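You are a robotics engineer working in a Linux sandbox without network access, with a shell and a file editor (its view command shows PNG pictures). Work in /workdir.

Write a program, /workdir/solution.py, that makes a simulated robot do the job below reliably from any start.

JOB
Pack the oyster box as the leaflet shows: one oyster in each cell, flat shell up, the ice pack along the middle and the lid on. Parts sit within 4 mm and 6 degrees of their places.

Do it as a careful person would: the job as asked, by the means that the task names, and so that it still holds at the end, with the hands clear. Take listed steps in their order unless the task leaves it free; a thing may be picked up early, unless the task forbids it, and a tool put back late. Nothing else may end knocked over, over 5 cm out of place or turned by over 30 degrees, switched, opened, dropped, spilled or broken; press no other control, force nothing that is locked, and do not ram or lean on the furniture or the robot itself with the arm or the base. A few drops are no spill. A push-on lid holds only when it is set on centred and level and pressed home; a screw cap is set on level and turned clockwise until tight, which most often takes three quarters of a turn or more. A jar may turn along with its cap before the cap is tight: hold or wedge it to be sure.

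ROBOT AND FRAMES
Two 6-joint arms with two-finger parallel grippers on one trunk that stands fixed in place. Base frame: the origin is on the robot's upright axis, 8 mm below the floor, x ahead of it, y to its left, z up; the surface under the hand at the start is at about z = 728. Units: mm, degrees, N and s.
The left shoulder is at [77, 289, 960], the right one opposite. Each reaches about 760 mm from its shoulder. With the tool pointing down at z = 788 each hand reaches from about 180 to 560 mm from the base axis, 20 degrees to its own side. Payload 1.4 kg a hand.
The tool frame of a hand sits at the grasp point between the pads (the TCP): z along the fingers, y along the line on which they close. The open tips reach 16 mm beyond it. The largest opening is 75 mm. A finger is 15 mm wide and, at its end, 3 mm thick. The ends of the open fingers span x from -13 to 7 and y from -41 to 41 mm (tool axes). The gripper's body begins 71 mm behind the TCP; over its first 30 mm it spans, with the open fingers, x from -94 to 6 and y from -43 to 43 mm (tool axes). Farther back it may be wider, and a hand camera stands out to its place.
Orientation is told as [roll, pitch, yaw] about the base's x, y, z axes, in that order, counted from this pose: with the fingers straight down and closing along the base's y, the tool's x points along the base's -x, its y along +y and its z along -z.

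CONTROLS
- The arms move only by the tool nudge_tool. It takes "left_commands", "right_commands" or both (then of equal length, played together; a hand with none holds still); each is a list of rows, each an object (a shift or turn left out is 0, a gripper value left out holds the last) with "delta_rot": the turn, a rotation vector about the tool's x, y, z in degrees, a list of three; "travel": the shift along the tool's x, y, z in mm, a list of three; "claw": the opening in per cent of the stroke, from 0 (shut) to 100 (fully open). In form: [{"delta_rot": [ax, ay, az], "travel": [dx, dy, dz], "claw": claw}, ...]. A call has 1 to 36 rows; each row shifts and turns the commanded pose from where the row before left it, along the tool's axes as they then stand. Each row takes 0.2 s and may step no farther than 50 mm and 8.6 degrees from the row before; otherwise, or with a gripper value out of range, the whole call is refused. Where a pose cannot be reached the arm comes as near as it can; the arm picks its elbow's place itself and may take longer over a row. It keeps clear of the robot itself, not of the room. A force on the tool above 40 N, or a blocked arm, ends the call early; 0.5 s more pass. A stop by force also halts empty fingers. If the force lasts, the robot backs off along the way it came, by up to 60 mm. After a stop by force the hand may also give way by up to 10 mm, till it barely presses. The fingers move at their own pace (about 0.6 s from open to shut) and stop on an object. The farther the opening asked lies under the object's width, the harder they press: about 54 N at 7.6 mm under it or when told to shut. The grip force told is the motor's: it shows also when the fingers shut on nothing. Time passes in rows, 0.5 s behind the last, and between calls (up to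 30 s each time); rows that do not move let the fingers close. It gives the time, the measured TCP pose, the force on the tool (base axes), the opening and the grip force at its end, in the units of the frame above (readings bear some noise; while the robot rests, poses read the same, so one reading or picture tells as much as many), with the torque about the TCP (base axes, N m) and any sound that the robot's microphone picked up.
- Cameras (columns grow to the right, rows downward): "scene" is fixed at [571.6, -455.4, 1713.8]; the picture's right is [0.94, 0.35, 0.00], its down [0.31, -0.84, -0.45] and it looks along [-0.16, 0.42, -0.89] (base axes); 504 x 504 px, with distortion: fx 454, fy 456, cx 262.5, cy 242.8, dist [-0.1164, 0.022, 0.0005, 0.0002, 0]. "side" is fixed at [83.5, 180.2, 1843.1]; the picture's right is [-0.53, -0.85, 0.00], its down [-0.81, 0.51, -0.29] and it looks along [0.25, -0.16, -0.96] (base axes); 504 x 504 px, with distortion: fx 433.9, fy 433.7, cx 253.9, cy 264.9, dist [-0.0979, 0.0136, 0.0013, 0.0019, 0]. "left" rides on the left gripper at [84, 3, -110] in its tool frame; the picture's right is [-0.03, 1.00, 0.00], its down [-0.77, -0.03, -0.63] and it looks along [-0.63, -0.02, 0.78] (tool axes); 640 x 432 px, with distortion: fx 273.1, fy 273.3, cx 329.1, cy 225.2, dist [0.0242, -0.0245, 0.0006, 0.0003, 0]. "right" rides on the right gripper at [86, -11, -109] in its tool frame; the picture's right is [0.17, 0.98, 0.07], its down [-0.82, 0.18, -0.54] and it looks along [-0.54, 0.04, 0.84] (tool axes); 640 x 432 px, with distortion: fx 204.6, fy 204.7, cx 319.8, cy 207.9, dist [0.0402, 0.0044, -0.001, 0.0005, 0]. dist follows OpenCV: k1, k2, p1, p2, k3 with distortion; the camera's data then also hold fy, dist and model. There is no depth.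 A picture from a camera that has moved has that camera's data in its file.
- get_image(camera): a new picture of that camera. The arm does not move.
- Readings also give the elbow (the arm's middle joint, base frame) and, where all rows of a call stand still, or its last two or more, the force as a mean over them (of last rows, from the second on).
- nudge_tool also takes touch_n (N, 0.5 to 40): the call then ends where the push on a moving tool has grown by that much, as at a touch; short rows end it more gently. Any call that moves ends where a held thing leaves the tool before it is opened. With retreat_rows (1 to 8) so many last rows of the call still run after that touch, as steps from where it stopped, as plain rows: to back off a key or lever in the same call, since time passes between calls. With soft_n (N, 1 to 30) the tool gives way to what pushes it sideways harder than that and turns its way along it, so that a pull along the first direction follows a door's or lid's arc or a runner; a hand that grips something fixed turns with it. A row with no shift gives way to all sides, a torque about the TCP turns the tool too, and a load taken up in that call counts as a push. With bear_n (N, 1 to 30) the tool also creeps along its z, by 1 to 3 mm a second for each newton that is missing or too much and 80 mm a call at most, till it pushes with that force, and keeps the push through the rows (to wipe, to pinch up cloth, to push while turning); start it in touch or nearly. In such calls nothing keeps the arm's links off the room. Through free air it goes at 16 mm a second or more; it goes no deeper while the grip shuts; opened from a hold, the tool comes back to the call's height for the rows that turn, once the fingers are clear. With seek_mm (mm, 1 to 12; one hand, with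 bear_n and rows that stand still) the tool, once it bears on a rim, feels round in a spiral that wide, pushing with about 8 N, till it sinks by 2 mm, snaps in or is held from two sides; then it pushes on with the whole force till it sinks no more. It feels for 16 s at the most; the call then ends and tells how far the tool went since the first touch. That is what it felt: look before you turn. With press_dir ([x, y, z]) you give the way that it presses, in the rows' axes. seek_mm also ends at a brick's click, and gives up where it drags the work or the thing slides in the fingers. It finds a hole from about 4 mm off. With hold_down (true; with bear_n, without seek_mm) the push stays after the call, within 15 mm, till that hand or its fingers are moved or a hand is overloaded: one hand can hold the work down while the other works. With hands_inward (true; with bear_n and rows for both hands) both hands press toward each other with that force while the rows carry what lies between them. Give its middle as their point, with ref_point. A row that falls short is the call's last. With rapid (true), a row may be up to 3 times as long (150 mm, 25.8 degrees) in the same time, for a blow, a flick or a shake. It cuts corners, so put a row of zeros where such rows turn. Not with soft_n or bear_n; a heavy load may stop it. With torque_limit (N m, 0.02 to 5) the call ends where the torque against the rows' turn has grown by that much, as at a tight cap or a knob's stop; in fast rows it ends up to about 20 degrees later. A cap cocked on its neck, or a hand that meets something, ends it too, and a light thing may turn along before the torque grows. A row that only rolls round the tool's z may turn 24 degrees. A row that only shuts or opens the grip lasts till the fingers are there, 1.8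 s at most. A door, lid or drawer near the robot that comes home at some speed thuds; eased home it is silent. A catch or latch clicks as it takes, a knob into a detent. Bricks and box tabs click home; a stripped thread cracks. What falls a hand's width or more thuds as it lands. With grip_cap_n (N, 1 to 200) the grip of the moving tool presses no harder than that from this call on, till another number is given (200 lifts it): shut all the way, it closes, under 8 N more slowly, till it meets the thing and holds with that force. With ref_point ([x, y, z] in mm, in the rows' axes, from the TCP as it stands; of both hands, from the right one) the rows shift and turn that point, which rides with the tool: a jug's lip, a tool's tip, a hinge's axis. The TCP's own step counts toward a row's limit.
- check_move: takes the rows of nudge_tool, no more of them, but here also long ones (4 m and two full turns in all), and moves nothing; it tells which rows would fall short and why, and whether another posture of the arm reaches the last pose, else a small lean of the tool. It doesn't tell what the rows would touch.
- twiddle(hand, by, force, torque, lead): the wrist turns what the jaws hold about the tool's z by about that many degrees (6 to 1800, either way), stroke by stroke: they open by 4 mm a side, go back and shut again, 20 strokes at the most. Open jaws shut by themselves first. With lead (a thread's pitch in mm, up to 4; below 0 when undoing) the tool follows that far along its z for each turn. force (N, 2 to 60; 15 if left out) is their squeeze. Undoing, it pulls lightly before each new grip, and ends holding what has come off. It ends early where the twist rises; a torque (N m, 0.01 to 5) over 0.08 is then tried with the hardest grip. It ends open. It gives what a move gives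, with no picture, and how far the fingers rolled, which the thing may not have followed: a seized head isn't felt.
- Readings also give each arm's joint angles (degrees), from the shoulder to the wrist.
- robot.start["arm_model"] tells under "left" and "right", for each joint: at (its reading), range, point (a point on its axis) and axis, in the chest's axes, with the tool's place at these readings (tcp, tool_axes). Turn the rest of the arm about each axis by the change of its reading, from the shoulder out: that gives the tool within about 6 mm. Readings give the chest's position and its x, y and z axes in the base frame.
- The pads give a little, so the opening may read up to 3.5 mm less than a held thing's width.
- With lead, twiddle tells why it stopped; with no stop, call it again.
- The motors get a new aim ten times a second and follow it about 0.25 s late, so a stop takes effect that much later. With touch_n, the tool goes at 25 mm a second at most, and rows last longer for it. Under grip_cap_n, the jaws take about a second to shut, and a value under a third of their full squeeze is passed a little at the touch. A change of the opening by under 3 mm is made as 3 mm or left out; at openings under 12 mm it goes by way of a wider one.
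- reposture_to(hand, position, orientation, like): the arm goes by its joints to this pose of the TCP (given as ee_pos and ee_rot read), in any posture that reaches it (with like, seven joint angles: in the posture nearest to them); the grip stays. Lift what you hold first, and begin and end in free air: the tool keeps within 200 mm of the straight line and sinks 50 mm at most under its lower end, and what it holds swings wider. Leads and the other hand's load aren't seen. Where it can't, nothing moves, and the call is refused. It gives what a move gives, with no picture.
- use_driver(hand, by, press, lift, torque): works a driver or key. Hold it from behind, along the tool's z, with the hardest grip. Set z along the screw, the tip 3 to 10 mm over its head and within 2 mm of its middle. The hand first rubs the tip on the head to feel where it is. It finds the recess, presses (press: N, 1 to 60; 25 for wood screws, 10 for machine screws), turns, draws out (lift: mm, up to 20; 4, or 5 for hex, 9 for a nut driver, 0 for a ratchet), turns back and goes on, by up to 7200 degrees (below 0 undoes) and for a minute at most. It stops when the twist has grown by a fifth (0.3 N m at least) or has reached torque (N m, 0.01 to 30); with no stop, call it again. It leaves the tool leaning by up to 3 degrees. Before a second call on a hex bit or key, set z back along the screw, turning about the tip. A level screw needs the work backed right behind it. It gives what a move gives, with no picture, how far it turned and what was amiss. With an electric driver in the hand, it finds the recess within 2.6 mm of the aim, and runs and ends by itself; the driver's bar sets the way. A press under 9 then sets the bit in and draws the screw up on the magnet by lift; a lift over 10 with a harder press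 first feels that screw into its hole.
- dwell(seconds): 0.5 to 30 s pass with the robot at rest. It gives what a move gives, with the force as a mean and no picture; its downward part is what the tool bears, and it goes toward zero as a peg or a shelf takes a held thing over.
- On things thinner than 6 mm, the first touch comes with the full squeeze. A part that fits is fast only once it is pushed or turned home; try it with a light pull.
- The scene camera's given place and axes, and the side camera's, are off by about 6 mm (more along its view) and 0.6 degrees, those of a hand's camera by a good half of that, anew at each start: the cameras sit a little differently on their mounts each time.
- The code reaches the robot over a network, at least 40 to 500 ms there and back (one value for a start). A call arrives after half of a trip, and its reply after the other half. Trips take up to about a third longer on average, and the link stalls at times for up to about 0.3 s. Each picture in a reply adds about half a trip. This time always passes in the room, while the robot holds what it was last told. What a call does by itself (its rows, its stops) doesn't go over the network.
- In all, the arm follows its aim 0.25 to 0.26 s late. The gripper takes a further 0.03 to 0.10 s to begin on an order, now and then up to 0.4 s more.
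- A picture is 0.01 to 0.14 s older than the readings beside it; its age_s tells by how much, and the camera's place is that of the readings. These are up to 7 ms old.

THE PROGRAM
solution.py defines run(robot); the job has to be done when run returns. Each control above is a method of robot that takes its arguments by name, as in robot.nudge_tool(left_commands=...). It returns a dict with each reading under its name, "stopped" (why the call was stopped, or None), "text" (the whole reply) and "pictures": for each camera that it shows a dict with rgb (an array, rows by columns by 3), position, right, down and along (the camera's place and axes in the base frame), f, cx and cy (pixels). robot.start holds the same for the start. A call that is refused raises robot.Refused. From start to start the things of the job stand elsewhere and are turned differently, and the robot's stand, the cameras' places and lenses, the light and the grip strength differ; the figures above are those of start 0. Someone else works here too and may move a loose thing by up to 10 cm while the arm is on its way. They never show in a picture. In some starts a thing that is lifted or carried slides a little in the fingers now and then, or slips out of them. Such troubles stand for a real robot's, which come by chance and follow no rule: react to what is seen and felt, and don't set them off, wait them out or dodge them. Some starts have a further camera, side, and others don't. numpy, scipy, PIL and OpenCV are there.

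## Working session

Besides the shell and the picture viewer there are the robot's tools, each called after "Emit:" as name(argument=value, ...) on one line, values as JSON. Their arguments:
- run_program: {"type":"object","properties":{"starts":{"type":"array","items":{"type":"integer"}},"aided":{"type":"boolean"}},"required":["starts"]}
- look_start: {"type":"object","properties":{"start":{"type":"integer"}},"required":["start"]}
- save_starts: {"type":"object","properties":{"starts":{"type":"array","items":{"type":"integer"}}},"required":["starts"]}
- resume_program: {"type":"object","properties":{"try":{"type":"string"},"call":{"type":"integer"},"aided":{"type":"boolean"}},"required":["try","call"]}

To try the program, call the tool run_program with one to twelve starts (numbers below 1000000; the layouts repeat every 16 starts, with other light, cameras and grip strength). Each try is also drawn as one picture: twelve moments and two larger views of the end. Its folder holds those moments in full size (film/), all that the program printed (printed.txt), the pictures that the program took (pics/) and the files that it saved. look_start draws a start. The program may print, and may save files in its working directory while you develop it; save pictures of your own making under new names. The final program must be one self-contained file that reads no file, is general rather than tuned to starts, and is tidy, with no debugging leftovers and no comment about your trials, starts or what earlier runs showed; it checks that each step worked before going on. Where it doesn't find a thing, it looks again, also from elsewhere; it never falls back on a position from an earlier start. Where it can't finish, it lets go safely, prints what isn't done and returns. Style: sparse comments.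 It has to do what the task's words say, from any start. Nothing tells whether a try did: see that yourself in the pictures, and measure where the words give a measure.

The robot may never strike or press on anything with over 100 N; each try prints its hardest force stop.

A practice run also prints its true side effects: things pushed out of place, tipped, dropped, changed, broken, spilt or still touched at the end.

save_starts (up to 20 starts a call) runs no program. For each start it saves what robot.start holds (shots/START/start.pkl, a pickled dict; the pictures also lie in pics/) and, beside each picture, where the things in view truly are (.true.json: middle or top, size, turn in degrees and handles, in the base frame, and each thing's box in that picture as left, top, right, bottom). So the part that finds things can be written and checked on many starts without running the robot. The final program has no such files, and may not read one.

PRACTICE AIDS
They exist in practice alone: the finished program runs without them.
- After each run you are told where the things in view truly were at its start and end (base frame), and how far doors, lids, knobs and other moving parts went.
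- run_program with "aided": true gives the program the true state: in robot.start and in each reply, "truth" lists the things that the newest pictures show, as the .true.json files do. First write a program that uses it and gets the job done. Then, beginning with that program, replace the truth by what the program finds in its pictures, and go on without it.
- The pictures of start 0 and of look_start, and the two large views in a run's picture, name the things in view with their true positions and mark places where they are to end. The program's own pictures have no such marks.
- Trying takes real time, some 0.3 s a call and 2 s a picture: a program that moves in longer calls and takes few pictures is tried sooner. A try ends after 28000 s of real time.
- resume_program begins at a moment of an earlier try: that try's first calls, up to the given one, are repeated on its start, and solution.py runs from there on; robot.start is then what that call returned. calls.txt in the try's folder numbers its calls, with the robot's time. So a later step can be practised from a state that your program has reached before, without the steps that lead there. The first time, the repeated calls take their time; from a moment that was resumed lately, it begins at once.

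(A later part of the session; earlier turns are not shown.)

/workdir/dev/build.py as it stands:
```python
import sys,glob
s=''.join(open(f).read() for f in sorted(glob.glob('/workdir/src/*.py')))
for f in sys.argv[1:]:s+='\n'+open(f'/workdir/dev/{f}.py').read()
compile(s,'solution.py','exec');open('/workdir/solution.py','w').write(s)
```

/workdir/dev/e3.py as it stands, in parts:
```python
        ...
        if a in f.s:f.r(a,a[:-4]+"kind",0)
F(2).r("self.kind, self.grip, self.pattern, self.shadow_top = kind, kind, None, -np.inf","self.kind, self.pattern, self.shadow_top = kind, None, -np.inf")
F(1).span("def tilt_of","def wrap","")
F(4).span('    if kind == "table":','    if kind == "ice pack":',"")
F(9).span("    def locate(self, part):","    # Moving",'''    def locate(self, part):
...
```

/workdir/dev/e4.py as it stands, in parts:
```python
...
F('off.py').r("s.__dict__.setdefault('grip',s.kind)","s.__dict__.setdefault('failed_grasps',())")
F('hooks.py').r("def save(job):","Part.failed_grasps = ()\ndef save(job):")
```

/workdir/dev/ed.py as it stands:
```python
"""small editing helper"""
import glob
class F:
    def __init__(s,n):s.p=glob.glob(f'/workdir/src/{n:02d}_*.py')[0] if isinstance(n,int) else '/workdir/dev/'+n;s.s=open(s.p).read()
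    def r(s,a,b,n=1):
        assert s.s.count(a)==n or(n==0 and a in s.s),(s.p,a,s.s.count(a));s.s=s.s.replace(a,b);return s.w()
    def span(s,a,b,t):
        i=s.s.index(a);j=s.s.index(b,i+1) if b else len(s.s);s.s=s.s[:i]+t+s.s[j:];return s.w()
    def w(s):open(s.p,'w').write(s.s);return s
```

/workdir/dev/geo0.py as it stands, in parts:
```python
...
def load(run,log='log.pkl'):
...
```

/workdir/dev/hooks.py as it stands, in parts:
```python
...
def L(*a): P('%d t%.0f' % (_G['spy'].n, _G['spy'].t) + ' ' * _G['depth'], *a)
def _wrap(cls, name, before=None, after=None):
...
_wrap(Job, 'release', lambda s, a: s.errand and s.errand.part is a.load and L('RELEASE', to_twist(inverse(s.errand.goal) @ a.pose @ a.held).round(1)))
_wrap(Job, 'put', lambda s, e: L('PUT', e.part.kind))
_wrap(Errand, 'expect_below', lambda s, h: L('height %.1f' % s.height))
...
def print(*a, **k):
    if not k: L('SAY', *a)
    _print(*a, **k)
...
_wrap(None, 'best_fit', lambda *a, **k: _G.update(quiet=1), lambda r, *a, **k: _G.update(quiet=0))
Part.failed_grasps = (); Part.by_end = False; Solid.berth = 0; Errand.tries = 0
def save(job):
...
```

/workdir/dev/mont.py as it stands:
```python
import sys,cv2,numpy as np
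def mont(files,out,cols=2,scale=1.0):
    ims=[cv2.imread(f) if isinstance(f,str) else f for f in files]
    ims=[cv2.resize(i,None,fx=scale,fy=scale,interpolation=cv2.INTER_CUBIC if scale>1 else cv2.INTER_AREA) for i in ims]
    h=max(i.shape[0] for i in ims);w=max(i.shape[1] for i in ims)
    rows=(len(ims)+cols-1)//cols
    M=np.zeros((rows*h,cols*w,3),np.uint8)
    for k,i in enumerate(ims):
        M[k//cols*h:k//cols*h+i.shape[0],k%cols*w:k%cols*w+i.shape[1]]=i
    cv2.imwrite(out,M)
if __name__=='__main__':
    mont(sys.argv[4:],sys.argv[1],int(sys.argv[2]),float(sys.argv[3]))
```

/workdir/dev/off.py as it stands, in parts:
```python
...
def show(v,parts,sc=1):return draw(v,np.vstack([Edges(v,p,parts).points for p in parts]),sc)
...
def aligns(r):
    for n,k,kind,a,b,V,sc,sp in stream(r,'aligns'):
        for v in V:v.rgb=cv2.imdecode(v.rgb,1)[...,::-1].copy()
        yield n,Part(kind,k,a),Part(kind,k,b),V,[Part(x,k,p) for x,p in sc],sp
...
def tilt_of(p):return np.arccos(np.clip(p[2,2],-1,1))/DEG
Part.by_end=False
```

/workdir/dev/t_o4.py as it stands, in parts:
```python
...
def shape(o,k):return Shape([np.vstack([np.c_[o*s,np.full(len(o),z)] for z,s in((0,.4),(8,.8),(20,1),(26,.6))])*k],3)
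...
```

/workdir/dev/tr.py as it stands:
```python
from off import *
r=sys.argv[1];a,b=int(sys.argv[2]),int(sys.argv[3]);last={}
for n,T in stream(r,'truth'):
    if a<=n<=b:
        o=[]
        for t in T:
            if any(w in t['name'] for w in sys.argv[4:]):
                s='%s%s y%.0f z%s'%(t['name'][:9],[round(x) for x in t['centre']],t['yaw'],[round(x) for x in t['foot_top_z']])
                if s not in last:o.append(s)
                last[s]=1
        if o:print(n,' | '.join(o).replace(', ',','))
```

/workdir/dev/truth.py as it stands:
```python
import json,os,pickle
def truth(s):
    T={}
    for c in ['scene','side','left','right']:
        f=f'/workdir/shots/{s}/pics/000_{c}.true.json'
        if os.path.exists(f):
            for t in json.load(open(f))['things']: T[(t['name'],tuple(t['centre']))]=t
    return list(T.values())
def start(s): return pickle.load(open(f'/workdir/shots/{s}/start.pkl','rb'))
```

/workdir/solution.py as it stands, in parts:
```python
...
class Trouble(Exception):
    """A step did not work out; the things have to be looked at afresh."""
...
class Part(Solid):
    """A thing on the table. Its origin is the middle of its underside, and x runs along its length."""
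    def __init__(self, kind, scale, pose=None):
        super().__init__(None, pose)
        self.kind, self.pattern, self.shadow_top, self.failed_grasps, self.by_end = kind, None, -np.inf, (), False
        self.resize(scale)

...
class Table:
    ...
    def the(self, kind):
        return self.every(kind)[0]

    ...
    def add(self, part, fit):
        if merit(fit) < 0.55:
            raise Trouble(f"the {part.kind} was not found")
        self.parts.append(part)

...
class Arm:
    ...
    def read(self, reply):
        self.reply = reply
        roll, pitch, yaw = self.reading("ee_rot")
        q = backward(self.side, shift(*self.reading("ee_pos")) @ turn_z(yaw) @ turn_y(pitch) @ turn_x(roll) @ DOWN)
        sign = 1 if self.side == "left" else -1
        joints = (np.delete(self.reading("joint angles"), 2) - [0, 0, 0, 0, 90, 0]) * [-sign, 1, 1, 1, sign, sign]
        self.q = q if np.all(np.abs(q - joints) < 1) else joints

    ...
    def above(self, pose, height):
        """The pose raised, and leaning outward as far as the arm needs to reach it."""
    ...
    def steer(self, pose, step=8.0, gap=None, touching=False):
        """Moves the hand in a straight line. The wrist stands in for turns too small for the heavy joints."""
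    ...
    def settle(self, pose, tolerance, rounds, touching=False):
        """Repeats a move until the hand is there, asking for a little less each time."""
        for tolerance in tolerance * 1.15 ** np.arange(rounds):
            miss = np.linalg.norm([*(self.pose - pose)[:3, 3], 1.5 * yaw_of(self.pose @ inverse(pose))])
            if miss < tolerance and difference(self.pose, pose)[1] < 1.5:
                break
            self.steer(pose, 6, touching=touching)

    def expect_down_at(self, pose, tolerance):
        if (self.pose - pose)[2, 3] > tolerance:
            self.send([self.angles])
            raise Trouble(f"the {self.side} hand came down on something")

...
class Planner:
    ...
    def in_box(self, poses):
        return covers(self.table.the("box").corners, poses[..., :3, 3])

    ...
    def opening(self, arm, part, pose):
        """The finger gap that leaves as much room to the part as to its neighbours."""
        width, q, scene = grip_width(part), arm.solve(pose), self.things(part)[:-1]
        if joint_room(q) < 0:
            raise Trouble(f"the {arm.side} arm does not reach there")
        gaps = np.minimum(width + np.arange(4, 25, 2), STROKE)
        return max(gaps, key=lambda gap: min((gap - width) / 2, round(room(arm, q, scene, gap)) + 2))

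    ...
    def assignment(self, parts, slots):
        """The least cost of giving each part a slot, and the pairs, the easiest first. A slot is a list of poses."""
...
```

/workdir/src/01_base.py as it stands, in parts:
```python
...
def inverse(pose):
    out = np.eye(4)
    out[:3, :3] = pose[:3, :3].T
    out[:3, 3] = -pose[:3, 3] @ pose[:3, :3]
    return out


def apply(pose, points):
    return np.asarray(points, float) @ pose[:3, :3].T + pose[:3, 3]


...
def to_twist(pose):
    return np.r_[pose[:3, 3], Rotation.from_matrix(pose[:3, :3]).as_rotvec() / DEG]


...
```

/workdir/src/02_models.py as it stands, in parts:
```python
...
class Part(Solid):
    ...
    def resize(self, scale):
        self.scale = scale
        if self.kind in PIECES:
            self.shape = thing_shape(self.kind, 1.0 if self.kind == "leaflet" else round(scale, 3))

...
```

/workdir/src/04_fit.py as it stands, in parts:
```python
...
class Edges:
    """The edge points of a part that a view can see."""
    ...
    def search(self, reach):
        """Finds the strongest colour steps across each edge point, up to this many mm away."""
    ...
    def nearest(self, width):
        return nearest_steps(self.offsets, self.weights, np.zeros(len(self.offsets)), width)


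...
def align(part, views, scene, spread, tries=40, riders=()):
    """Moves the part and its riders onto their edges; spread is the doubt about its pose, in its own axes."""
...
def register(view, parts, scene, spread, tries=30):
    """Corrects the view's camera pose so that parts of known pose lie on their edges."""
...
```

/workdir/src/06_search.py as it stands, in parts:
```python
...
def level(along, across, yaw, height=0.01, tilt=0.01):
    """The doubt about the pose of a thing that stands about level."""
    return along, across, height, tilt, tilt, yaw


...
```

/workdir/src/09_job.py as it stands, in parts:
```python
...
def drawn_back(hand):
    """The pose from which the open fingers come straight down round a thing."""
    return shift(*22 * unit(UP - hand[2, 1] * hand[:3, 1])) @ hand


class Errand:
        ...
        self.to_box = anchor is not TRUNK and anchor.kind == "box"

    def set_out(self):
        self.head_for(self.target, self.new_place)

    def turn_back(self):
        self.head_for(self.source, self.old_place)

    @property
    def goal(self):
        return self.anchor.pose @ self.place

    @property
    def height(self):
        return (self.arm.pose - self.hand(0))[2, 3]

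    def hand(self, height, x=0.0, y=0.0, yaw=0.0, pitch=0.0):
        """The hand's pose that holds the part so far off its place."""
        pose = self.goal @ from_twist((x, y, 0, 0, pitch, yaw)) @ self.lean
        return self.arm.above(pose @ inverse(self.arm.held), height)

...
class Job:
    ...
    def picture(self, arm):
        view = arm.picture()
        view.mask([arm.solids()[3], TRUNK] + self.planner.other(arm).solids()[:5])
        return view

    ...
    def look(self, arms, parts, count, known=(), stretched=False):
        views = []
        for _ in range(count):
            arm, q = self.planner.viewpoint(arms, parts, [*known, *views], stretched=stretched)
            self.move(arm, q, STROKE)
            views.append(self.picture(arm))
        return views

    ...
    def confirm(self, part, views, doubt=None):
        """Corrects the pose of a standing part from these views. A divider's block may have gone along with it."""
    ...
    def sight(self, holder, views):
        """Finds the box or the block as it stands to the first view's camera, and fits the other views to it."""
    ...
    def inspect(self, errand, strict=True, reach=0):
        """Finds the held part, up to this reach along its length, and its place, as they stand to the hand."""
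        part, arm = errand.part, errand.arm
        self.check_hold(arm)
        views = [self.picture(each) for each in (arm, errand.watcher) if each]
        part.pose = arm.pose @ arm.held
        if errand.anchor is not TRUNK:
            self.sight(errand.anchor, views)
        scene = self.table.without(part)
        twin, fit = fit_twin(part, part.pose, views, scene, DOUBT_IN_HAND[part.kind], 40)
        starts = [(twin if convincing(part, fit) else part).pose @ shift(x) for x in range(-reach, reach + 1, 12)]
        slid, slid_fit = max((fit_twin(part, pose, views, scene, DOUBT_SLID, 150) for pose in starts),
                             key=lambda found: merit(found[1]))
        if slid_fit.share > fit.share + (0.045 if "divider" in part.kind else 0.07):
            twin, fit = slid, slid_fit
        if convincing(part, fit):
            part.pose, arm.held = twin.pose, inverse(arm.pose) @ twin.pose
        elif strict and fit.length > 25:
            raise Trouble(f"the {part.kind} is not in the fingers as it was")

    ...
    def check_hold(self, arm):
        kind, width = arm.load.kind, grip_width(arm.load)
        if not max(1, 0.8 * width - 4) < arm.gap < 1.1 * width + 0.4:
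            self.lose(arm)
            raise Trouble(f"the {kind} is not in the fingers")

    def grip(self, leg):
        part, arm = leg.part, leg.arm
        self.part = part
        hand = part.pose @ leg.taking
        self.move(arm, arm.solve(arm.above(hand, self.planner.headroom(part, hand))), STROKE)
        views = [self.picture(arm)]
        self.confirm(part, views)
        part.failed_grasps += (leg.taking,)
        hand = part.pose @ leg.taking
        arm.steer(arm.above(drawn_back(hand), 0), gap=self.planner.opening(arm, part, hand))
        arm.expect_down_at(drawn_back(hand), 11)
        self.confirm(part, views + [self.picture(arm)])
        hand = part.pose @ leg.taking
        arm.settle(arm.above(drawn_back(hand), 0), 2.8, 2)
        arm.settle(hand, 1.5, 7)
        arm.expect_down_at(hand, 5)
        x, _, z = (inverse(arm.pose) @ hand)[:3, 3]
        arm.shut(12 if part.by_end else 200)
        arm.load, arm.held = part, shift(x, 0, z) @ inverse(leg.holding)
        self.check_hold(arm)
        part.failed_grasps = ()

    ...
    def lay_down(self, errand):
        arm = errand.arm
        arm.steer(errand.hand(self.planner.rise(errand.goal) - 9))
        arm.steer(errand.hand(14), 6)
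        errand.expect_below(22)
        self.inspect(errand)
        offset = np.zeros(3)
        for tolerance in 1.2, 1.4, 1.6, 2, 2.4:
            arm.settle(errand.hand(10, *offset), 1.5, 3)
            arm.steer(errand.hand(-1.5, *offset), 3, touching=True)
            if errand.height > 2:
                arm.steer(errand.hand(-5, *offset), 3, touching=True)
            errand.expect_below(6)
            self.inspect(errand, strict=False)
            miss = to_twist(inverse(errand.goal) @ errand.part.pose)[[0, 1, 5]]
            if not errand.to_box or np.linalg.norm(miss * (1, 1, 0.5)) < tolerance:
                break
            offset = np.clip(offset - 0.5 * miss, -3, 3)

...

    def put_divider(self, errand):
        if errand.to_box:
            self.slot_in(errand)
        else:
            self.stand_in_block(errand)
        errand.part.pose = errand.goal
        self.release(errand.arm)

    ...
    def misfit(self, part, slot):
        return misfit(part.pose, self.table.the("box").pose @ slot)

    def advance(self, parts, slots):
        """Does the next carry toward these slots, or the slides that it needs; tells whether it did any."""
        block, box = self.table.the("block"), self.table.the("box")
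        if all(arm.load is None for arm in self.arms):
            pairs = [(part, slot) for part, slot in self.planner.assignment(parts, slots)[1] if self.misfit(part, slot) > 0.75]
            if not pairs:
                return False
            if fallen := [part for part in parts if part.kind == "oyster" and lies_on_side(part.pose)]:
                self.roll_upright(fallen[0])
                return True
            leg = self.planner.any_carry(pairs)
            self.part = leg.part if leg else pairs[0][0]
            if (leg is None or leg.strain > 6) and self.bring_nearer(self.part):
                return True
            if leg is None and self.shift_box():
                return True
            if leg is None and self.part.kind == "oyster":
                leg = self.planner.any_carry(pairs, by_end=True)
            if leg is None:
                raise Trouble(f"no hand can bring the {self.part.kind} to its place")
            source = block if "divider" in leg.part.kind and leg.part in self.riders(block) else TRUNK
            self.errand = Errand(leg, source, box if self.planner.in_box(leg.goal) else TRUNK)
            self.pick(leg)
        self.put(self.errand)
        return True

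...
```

```bash
cd /workdir/dev; export OMP_NUM_THREADS=1 OPENBLAS_NUM_THREADS=1; awk '$1>=387 && $1<=464' ../runs/043_start89/out.txt | grep -v -E "MISFIT.*oyster" | cut -c1-120 | sed -n 1,75p; python3 tr.py 043_start89 400 466 "ice pack" "oyster box" long
```

```text
387 t1073   align#173 box 0.97 776 [ 0.1  0.9  0.1  0.1  0.2 -0. ]
387 t1073   align#174 oyster 1.88 100 [-1.2 -0.4 -0.2  0.1 -0.  -0. ]
387 t1073 ck
387 t1073 ck
387 t1073  GRIP right ice pack [ 471. -206.  712.] x0 p-15 r0 to [320. 132. 756.]
390 t1090   align#175 ice pack 0.98 113 [ 0.5 -0.6 -0.9 -0.  -0.  -0.1]
391 t1092   steer [-1.9 0.6 21.0|0.1 -0.0 0.1] -> [1.6 0.9 2.9|-0.1 -0.4 0.1]
392 t1092   align#176 ice pack 0.99 229 [ 0.2  0.1  0.1 -0.  -0.   0. ]
393 t1094   steer [1.9 0.5 3.0|-0.2 -0.4 0.1] -> [-0.4 0.6 1.5|-0.2 0.1 0.1]
394 t1097   steer [-0.4 0.6 23.5|-0.2 0.1 0.1] -> [-0.6 -0.5 -0.1|-0.4 0.1 0.1]
396 t1101  steer [-0.4 0.3 -29.9|-0.5 0.1 0.2] -> [1.7 -0.5 1.9|-0.9 -0.1 -0.0]
396 t1101  PUT ice pack
401 t1117   align#177 box 0.93 1059 [-0.5  1.   0.2  0.   0.3 -0. ]
401 t1117   align#178 ice pack 0.98 163 [ 0.8  0.   0.4 -0.4 -0.2 -0.1]
401 t1117   align#179 ice pack 0.98 163 [23.9 -0.   0.  -0.   0.  -0. ]
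401 t1117   align#180 ice pack 0.98 163 [12. -0.  0. -0. -0. -0.]
401 t1117   align#181 ice pack 0.98 163 [ 0. -0.  0. -0. -0. -0.]
401 t1117   align#182 ice pack 0.98 163 [-12.   -0.    0.   -0.1  -0.   -0. ]
401 t1117   align#183 ice pack 0.60 138 [ 9.2 -0.   0.   0.1  0.1  0. ]
402 t1121   steer [-0.4 -2.6 8.2|-1.0 -0.2 0.1] -> [-1.6 0.3 0.9|0.0 -0.1 0.2]
403 t1123   steer [-1.6 0.3 13.6|0.0 -0.1 0.2] -> [-1.4 0.2 -2.1|-0.6 -0.0 0.0]
403 t1123   height 11.9
405 t1123   align#184 box 0.90 1014 [ 0.5 -1.2 -1.2 -0.   0.1 -0. ]
405 t1123   align#185 box 0.89 1015 [-0.2  0.3  0.2  0.   0.1 -0. ]
405 t1123   align#186 ice pack 0.98 157 [ 0.1  0.  -0.1  0.1 -0.2  0. ]
405 t1123   align#187 ice pack 0.98 157 [ 0. -0. -0.  0. -0. -0.]
406 t1126   steer [-1.6 1.9 3.8|-0.3 0.4 0.1] -> [-0.0 -0.1 2.7|-0.0 -0.5 -0.1]
407 t1128   steer [-0.0 -0.1 2.7|-0.0 -0.5 -0.1] -> [0.7 3.4 2.5|0.7 -0.8 0.3]
408 t1130   steer [0.7 3.4 2.5|0.7 -0.8 0.3] -> [-1.5 -1.4 -3.4|-0.5 -0.1 0.1]
409 t1132   steer [-1.5 -1.4 8.1|-0.5 -0.1 0.1] -> [0.5 -0.2 2.3|-0.3 -0.5 -0.0]
409 t1132   height 0.8
411 t1132   align#188 box 0.91 1020 [-0.5  1.5  0.7 -0.  -0.1 -0. ]
411 t1132   align#189 ice pack 0.92 156 [-0.1 -0.   0.1 -0.4  0.   0. ]
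411 t1132   align#190 ice pack 0.92 156 [-0. -0.  0. -0.  0. -0.]
412 t1135   steer [2.2 -2.4 -10.9|-0.8 -1.0 0.1] -> [0.4 1.1 1.9|-0.0 -0.3 0.2]
413 t1137   steer [0.4 1.1 1.9|-0.0 -0.3 0.2] -> [0.3 0.4 1.3|-0.4 -0.5 -0.1]
414 t1140   steer [0.3 0.4 12.8|-0.4 -0.5 -0.1] -> [-0.2 1.5 1.5|0.1 -0.4 0.2]
414 t1140   height 0.0
416 t1140   align#191 box 0.89 1000 [ 0.9 -1.2 -1.  -0.1  0.1 -0.1]
416 t1140   align#192 box 0.89 1000 [ 0. -0. -0. -0.  0. -0.]
416 t1140   align#193 ice pack 0.92 154 [ 0.2  0.1 -0.1  0.3 -0.1 -0. ]
416 t1140   align#194 ice pack 0.92 154 [ 0.  0. -0.  0. -0.  0.]
417 t1144   steer [-1.2 5.1 -8.3|0.5 0.1 0.2] -> [0.2 1.5 2.9|0.1 -0.8 0.1]
418 t1145   steer [0.2 1.5 2.9|0.1 -0.8 0.1] -> [-0.0 0.6 0.1|-0.1 -0.7 -0.2]
419 t1148   steer [-0.0 0.6 11.6|-0.1 -0.7 -0.2] -> [-0.2 0.2 1.6|-0.5 -0.6 0.3]
419 t1148   height 0.1
421 t1148   align#195 box 0.90 1011 [-0.3  0.2 -1.2 -0.1  0.2 -0.1]
421 t1148   align#196 box 0.90 1011 [-0.  0. -0. -0.  0. -0.]
421 t1148   align#197 ice pack 0.92 156 [ 0. -0. -0.  0.  0. -0.]
421 t1148   align#198 ice pack 0.91 156 [-0. -0.  0.  0. -0. -0.]
421 t1148   RELEASE [-0.1 -0.8  0.2 -0.3 -0.6  0.2]
422 t1150    gap 72.0 -> 72.4 F 0
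423 t1153    steer [0.0 -0.0 -22.0|0.0 0.0 0.0] -> [0.3 -0.3 -0.3|-0.3 -0.1 -0.0]
424 t1155    steer [0.3 -0.3 -27.8|-0.3 -0.1 -0.0] -> [0.6 0.8 2.6|0.1 -0.3 0.1]
425 t1157    gap 75.0 -> 75.0 F 0
427 t1157   align#199 box 0.93 1311 [-0.   0.6 -1.8  0.1 -0.1  0.2]
427 t1157   align#200 ice pack 0.97 184 [ 0.1  0.   0.4  0.2  0.  -0. ]
427 t1157 ck
427 t1157  MISFIT 0.20 ice pack [-0.1 -0.7  0.4  0.2  0.   0.2]
427 t1157 ck
427 t1157  GRIP left lid [252. 387. 712.] x0 p0 r4 to [319. 132. 768.]
431 t1174   align#201 lid 0.98 252 [ 0.7 -0.7 -0.  -0.  -0.  -0.2]
432 t1177   steer [-0.7 -2.5 19.2|-0.3 0.1 0.0] -> [-0.8 -1.1 0.6|0.2 0.2 0.0]
433 t1177   align#202 lid 0.98 501 [-0.2  0.1  0.  -0.  -0.  -0.1]
434 t1180   steer [0.7 -0.9 22.2|0.2 0.2 0.1] -> [-1.8 -2.7 0.8|-0.5 0.2 -0.2]
435 t1182   steer [-1.8 -2.7 0.8|-0.5 0.2 -0.2] -> [-1.7 -2.6 0.8|-0.5 0.2 -0.2]
436 t1184   steer [-1.7 -2.6 0.8|-0.5 0.2 -0.2] -> [-1.5 -2.7 0.6|-0.4 0.1 -0.2]
437 t1186   steer [-1.5 -2.7 0.6|-0.4 0.1 -0.2] -> [-1.1 -2.9 0.2|-0.4 0.2 -0.2]
438 t1187   steer [-1.1 -2.9 0.2|-0.4 0.2 -0.2] -> [-1.0 -2.9 0.1|-0.4 0.1 -0.2]
439 t1189   steer [-1.0 -2.9 0.1|-0.4 0.1 -0.2] -> [-0.9 -2.9 0.0|-0.4 0.1 -0.2]
441 t1193  steer [5.3 2.1 -60.1|-0.4 2.6 -0.2] -> [0.7 -1.8 -3.8|0.2 -0.2 -0.2]
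441 t1193  PUT lid
446 t1210   align#203 box 0.95 218 [-1.3  0.5 -0.9 -0.2  0.2 -0.1]
446 t1210   align#204 lid 0.99 374 [-0.  -0.2 -0.1 -0.8 -0.2 -0.2]
446 t1210   align#205 lid 0.83 320 [ 5.2 -0.   0.1  0.  -0.2 -0.1]
400 oyster bo[319,133,745] y-177 z[712,778] | long divi[320,133,736] y-177 z[717,755] | ice pack[318,130,801] y-177 z[791,810]
404 ice pack[318,133,778] y-177 z[768,787]
410 ice pack[320,131,765] y-177 z[756,774]
415 ice pack[318,135,766] y-177 z[757,775]
420 ice pack[319,130,765] y-177 z[755,774]
426 ice pack[319,130,764] y-177 z[755,773]
```

```bash
cd /workdir/dev; export OMP_NUM_THREADS=1 OPENBLAS_NUM_THREADS=1; python3 - <<'E'
from off import *
A={n:(a,b,V,sc) for n,a,b,V,sc,sp in aligns('043_start89') if n in(197,200)}
I=[]
for n,(a,b,V,sc) in A.items():
    box=[p for p in sc if p.kind=='box'][0]
    for v in V:
        print(n,apply(inverse(box.pose),v.eye))
        I+=[cv2.resize(show(v,[b]+[p for p in sc if p.kind in('box','long divider','short divider')],1.25),None,fx=1,fy=1)]
mont(I,'/workdir/v/a.png',2)
E
```

```text
197 [-111.41  -12.05  141.47]
197 [-17.07 262.79 283.32]
200 [-111.18  -11.96  194.23]
200 [-15.77 262.71 283.31]
```

View /workdir/v/a.png

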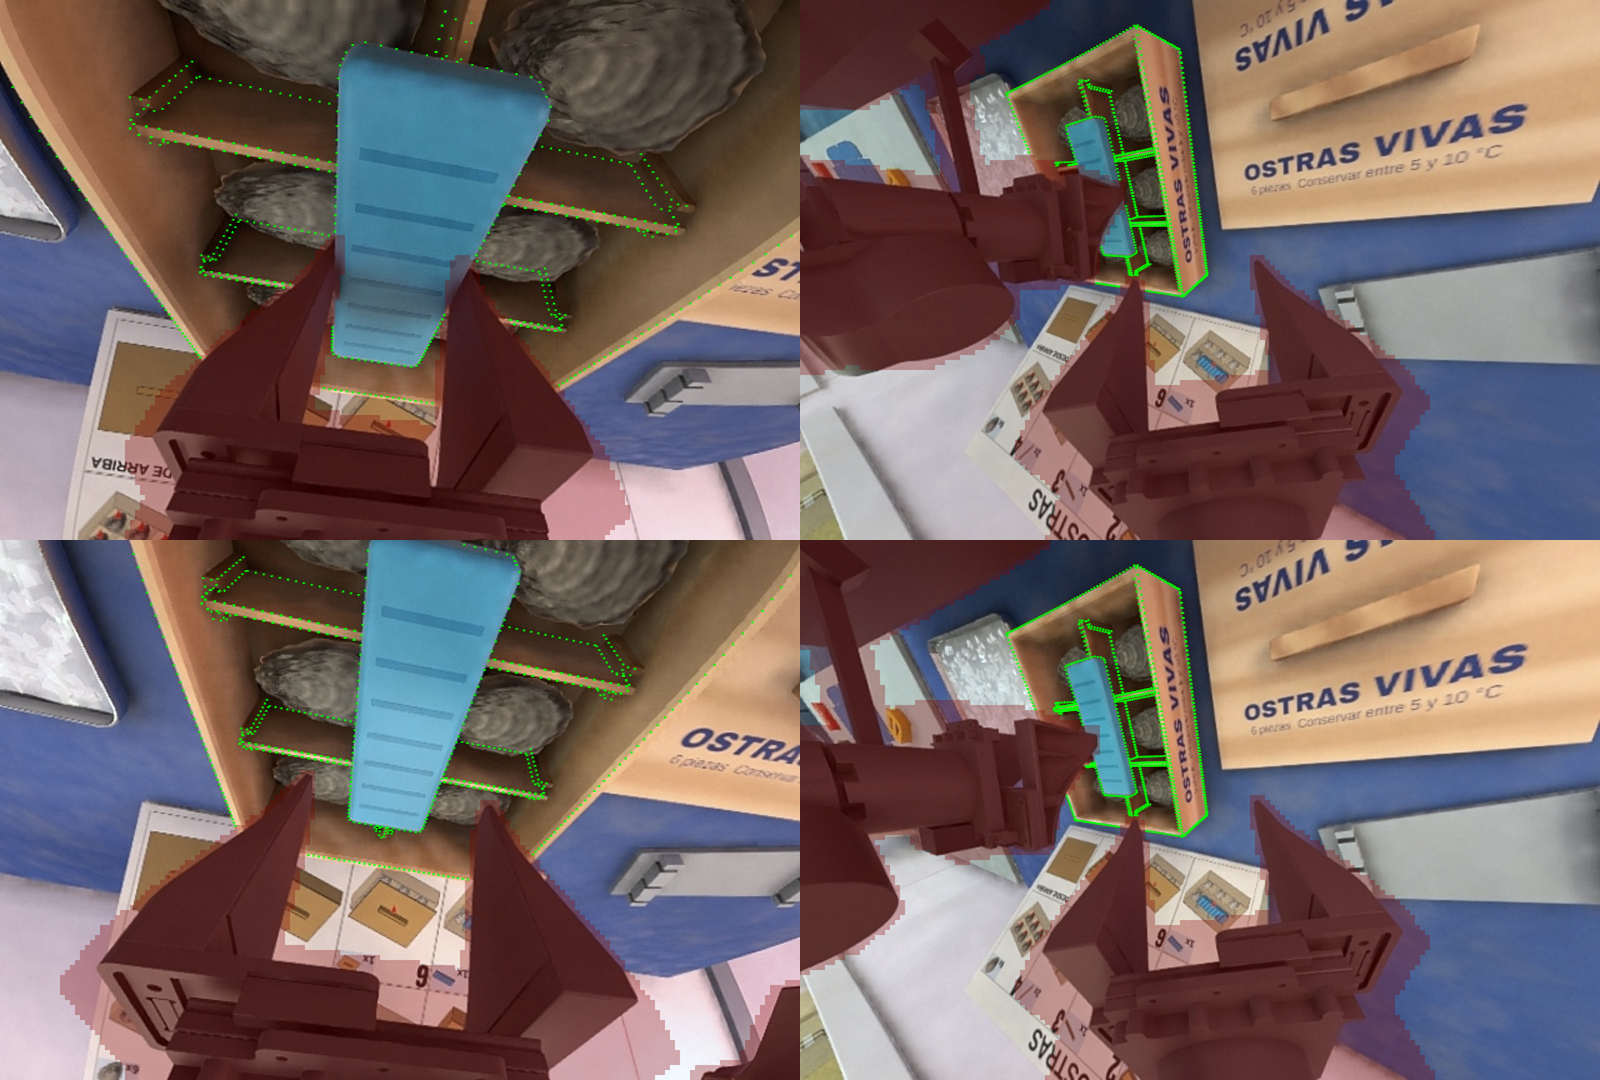

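```bash
cd /workdir/dev; export OMP_NUM_THREADS=1 OPENBLAS_NUM_THREADS=1; cat > t_bias.py <<'E'
from off import *
A={n:(a,b,V,sc) for n,a,b,V,sc,sp in aligns('043_start89') if n in(189,193,197,200)}
def score(parts,v,scene):
    E=[Edges(v,p,scene).search(3) for p in parts]
    return [round(float((e.nearest(.9)[1]*e.length).sum()),1) for e in E]
for n,(a,b,V,sc) in A.items():
    box=[p for p in sc if p.kind=='box'][0];D=[p for p in sc if 'divider' in p.kind];scene=sc+[b]
    print(n,to_twist(inverse(box.pose)@b.pose))
    for v0 in V:
      for sp,tries in ((None,0),((1,1,1,.25,.25,.25),30),((2,2,2,.7,.7,.7),30),((2,2,2,.7,.7,.7),300)):
        v=copy(v0)
        if sp:register(v,[box]+D,scene,sp,tries)
        t=copy(b);f=align(t,[v],sc,level(3,3,1,.3,.3),100)
        print('  ',to_twist(inverse(v0.pose)@v.pose).round(1),score([box]+D,v,scene),to_twist(inverse(box.pose)@t.pose)[:3].round(1),'%.2f'%f.share)
E
python3 t_bias.py
```

```text
189 [ 1.56 -1.89 43.46 -0.87 -0.94  0.04]
   [0. 0. 0. 0. 0. 0.] [85.3, 5.7, 107.0, 47.9] [ 1.7 -1.8 43.3] 0.88
   [ 0.  -0.2  0.  -0.1 -0.  -0. ] [82.9, 5.7, 107.8, 49.0] [ 1.7 -1.8 43.4] 0.88
   [ 0.  -0.2  0.  -0.1 -0.  -0. ] [82.5, 5.7, 108.0, 49.0] [ 1.7 -1.8 43.4] 0.88
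   [ 0.  -0.2  0.  -0.1 -0.  -0. ] [82.8, 5.7, 107.9, 48.9] [ 1.7 -1.8 43.4] 0.88
   [0. 0. 0. 0. 0. 0.] [213.5, 17.3, 14.5, 11.2] [ 0.6 -2.8 43.3] 0.93
   [ 0.5 -0.3 -0.3 -0.1 -0.1 -0. ] [214.6, 18.1, 14.2, 11.0] [ 0.7 -3.  43.4] 0.93
   [ 1.  -0.8 -0.5 -0.2 -0.2 -0.1] [214.0, 18.3, 13.6, 10.6] [ 0.7 -3.2 43.4] 0.94
   [ 0.8 -0.8 -0.4 -0.2 -0.1 -0.1] [214.2, 18.2, 13.7, 10.5] [ 0.7 -3.1 43.4] 0.93
193 [-1.13  4.19 45.97  0.47  0.09  0.15]
   [0. 0. 0. 0. 0. 0.] [87.5, 1.9, 98.6, 48.6] [-1.2  4.2 45.9] 0.88
   [ 0.2  0.1 -0.   0.  -0.1 -0. ] [87.9, 2.0, 98.6, 48.5] [-1.2  4.3 45.9] 0.88
   [-1.7 -2.1  2.  -0.6 -0.2 -0.1] [82.1, 8.5, 103.0, 48.7] [ 0.3  2.  44.5] 0.88
   [-1.7 -2.1  2.  -0.6 -0.2 -0.1] [82.1, 8.5, 103.1, 48.4] [ 0.3  2.  44.5] 0.88
   [0. 0. 0. 0. 0. 0.] [213.2, 16.5, 14.6, 11.0] [-0.6  2.9 45.8] 0.95
   [ 0.7 -0.2 -0.1 -0.  -0.1 -0.1] [214.9, 17.1, 14.6, 10.7] [-0.7  2.7 45.8] 0.95
   [ 1.2 -0.4 -0.1 -0.1 -0.2 -0.1] [214.3, 17.3, 14.0, 10.2] [-0.6  2.7 45.8] 0.95
   [ 1.2 -0.5 -0.1 -0.1 -0.2 -0.1] [214.2, 17.3, 14.1, 10.2] [-0.6  2.6 45.8] 0.95
197 [-0.11 -0.75 44.53 -0.32 -0.58  0.23]
   [0. 0. 0. 0. 0. 0.] [87.6, 1.0, 100.2, 47.3] [-0.1 -0.7 44.5] 0.88
   [ 0.6  0.2 -0.   0.1 -0.1 -0. ] [87.5, 0.9, 99.8, 48.3] [-0.2 -0.5 44.5] 0.88
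   [ 0.9  0.3 -0.   0.1 -0.2 -0. ] [87.5, 1.3, 99.6, 48.4] [-0.2 -0.4 44.5] 0.88
   [ 0.9  0.3 -0.   0.1 -0.2 -0. ] [87.4, 1.3, 99.6, 48.4] [-0.2 -0.4 44.5] 0.88
   [0. 0. 0. 0. 0. 0.] [213.5, 17.7, 14.8, 11.2] [ 0.5 -2.  44.4] 0.96
   [ 0.7 -0.2 -0.  -0.  -0.1 -0.1] [214.8, 18.3, 14.4, 10.7] [ 0.5 -2.2 44.4] 0.96
   [ 1.1 -0.6 -0.1 -0.1 -0.2 -0.1] [214.3, 18.6, 14.1, 10.2] [ 0.5 -2.3 44.4] 0.96
   [ 1.2 -0.6 -0.1 -0.1 -0.2 -0.1] [214.3, 18.5, 14.1, 10.2] [ 0.5 -2.3 44.4] 0.96
200 [-0.06 -0.72 44.64  0.2   0.    0.23]
   [0. 0. 0. 0. 0. 0.] [94.0, 0.5, 103.9, 76.2] [-0.8 -0.7 44.9] 0.97
   [ 0.1 -0.  -0.2 -0.  -0.  -0. ] [96.7, 0.5, 103.8, 75.4] [-0.9 -0.7 45. ] 0.97
   [ 0.2 -0.  -0.2 -0.  -0.  -0. ] [96.5, 0.5, 103.8, 75.3] [-0.9 -0.6 45. ] 0.97
   [ 0.2 -0.  -0.2 -0.  -0.  -0. ] [96.6, 0.5, 103.8, 75.5] [-0.9 -0.6 45. ] 0.97
   [0. 0. 0. 0. 0. 0.] [225.6, 16.9, 22.3, 11.6] [ 0.8 -0.9 44.5] 0.97
   [ 0.3 -0.3 -0.1 -0.1 -0.1 -0. ] [226.5, 17.6, 22.3, 11.8] [ 0.7 -1.2 44.5] 0.97
   [ 0.4 -0.7 -0.2 -0.1 -0.1 -0. ] [226.5, 17.7, 21.6, 11.3] [ 0.7 -1.2 44.5] 0.97
   [ 0.5 -0.7 -0.2 -0.1 -0.1 -0.1] [226.4, 17.8, 21.6, 11.3] [ 0.7 -1.2 44.5] 0.97
```

```bash
cd /workdir/dev; export OMP_NUM_THREADS=1 OPENBLAS_NUM_THREADS=1; python3 - <<'E'
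from ed import F
f=F(9)
f.r('''        if not max(1, 0.8 * width - 4) < arm.gap < 1.1 * width + 0.4:
''','''        widest = width + 1 if kind == "oyster" and not arm.load.by_end else 1.1 * width + 0.4
        if not max(1, 0.8 * width - 4) < arm.gap < widest:
''')
f.r('''        self.part = part
        hand = part.pose @ leg.taking
''','''        self.part = part
        hand, in_cell = part.pose @ leg.taking, part.kind == "oyster" and self.planner.in_box(part.pose)
        hover = 12 if in_cell else 0
''')
f.r('''        arm.steer(arm.above(drawn_back(hand), 0), gap=self.planner.opening(arm, part, hand))
        arm.expect_down_at(drawn_back(hand), 11)
''','''        arm.steer(arm.above(drawn_back(hand), hover), gap=self.planner.opening(arm, part, hand))
        arm.expect_down_at(drawn_back(hand), hover + 11)
''')
f.r('''        arm.settle(arm.above(drawn_back(hand), 0), 2.8, 2)
''','''        arm.settle(arm.above(drawn_back(hand), hover), 2.8, 4 if in_cell else 2)
''')
f.r('''        x, _, z = (inverse(arm.pose) @ hand)[:3, 3]
''','''        if in_cell:
            self.sight(self.table.the("box"), [self.picture(arm)])
        x, y, z = (inverse(arm.pose) @ part.pose @ leg.taking)[:3, 3]
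        if in_cell and abs(y) > 7:
            raise Trouble("a finger came down outside the oyster's cell")
''')
f.r('''        offset = np.zeros(3)
        for tolerance in 1.2''','''        offset = -errand.part.drift
        for tolerance in 1.2''')
f.r('''errand.part.pose)[[0, 1, 5]]
''','''errand.part.pose)[[0, 1, 5]] + errand.part.drift
''')
f.r("miss = to_twist(inverse(errand.goal) @ errand.part.pose)[[0, 1, 5]] + errand.part.drift","miss = errand.miss + errand.part.drift")
f.r("offset = np.clip(offset - 0.5 * miss, -3, 3)","offset = np.clip(offset - 0.5 * miss, -3.5, 3.5)")
f.r('''    def hand(self, height, x=0.0''','''    @property
    def miss(self):
        return to_twist(inverse(self.goal) @ self.part.pose)[[0, 1, 5]]

    def hand(self, height, x=0.0''')
f.span('''        views = [self.picture(each) for each in (arm, errand.watcher) if each]
        if errand.to_box:
            self.sight(box, views)''','''    def put_divider''','''        at_release = errand.miss
        self.review(errand, [self.picture(each) for each in (arm, errand.watcher) if each])
        if errand.to_box and (part.kind == "ice pack" or misfit(part.pose, [errand.goal]) > 0.55):
            self.review(errand, self.look(self.arms, [box, part], 2))
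        part.drift = np.clip(0.7 * errand.to_box * (errand.miss - at_release), -2.5, 2.5)

    def review(self, errand, views):
        """Measures how a part lies after it has been let go."""
        if errand.to_box:
            self.sight(errand.anchor, views)
        self.confirm(errand.part, views, level(3, 3, 120 / errand.part.shape.radius, 0.5, 0.5))

''')
f.r('''            pairs = [(part, slot) for part, slot in self.planner.assignment(parts, slots)[1] if self.misfit(part, slot) > 0.75]
''','''            pairs = [(part, slot) for part, slot in self.planner.assignment(parts, slots)[1]
                     if self.misfit(part, slot) > (0.92 if part.failed_grasps else 0.75)]
''')
F(2).r('''        self.kind, self.pattern, self.shadow_top, self.failed_grasps, self.by_end = kind, None, -np.inf, (), False
''','''        self.kind, self.pattern, self.shadow_top = kind, None, -np.inf
        self.failed_grasps, self.by_end, self.drift = (), False, np.zeros(3)
''')
F('hooks.py').r("Part.failed_grasps = ();","Part.failed_grasps = (); Part.drift = np.zeros(3);").r("_wrap(Job, 'put',","_wrap(Job, 'review', None, lambda r, s, e, v: L('REVIEW', e.part.kind, e.miss.round(1)))\n_wrap(Job, 'put',")
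F('off.py').r("Part.by_end=False","Part.by_end=False;Part.drift=np.zeros(3)")
E
cat > x_9.py <<'E'
# as x_1, but every oyster is reviewed from afar and the last two are re-seated once
exec(open('/workdir/dev/x_1.py').read())
_put=Job.put;_mis=Job.misfit;_S={'n':0,'again':set(),'done':set()}
def _put2(s,e):
    _put(s,e)
    if e.to_box and e.part.kind=='oyster' and not e.arm.load:
        _S['again'].discard(e.part)
        if e.part not in _S['done']:
            _S['done'].add(e.part)
            if len(_S['done'])>4:
                s.review(e,s.look(s.arms,[e.anchor,e.part],2));_S['again'].add(e.part)
Job.put=_put2
Job.misfit=lambda s,p,slot:max(_mis(s,p,slot),0.8*(p in _S['again']))
E
python3 build.py hooks x_9; python3 -c "import ast;ast.parse(open('/workdir/solution.py').read())"; grep -n "def put(self" -A42 ../src/09_job.py; df -h /workdir | tail -1
```

```text
405:    def put(self, errand):
406-        part, arm, box = errand.part, errand.arm, self.table.the("box")
407-        may_turn_back = errand.to_box and not self.planner.in_box(errand.origin)
408-        errand.tries += 1
409-        if may_turn_back and errand.tries > 4:
410-            return self.put_back(errand)
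411-        self.move(arm, arm.solve(errand.hand(self.planner.rise(errand.goal))))
412-        if overturned(errand.origin):
413-            return self.put_overturned(errand)
414-        if errand.to_box and part.kind != "oyster":
415-            part.pose = arm.pose @ arm.held
416-            errand.watcher, q = self.planner.viewpoint([self.planner.other(arm)], [part, box], [self.picture(arm)],
417-                                                       arm.solids(arm.solve(errand.hand(0))))
418-            self.move(errand.watcher, q, STROKE)
419-        self.inspect(errand, reach=24 if errand.watcher else 0)
420-        if errand.to_box and not self.hold_suits(errand) and may_turn_back:
421-            return self.put_back(errand)
422-        if "divider" in part.kind:
423-            return self.put_divider(errand)
424-        if errand.to_box and part.kind == "lid":
425-            self.ease_in(errand, LID_PLUG, (2, 2, 0.5))
426-            arm.press(-28 * UP)
427-            errand.expect_below(4)
428-        else:
429-            self.lay_down(errand)
430-        part.pose = errand.goal @ levelled(inverse(errand.goal) @ arm.pose @ arm.held, 0)
431-        self.release(arm)
432-        at_release = errand.miss
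433-        self.review(errand, [self.picture(each) for each in (arm, errand.watcher) if each])
434-        if errand.to_box and (part.kind == "ice pack" or misfit(part.pose, [errand.goal]) > 0.55):
435-            self.review(errand, self.look(self.arms, [box, part], 2))
436-        part.drift = np.clip(0.7 * errand.to_box * (errand.miss - at_release), -2.5, 2.5)
437-
438-    def review(self, errand, views):
439-        """Measures how a part lies after it has been let go."""
440-        if errand.to_box:
441-            self.sight(errand.anchor, views)
442-        self.confirm(errand.part, views, level(3, 3, 120 / errand.part.shape.radius, 0.5, 0.5))
443-
444-    def put_divider(self, errand):
445-        if errand.to_box:
446-            self.slot_in(errand)
447-        else:
/dev/vda        252G   24G   58G  30% /
```

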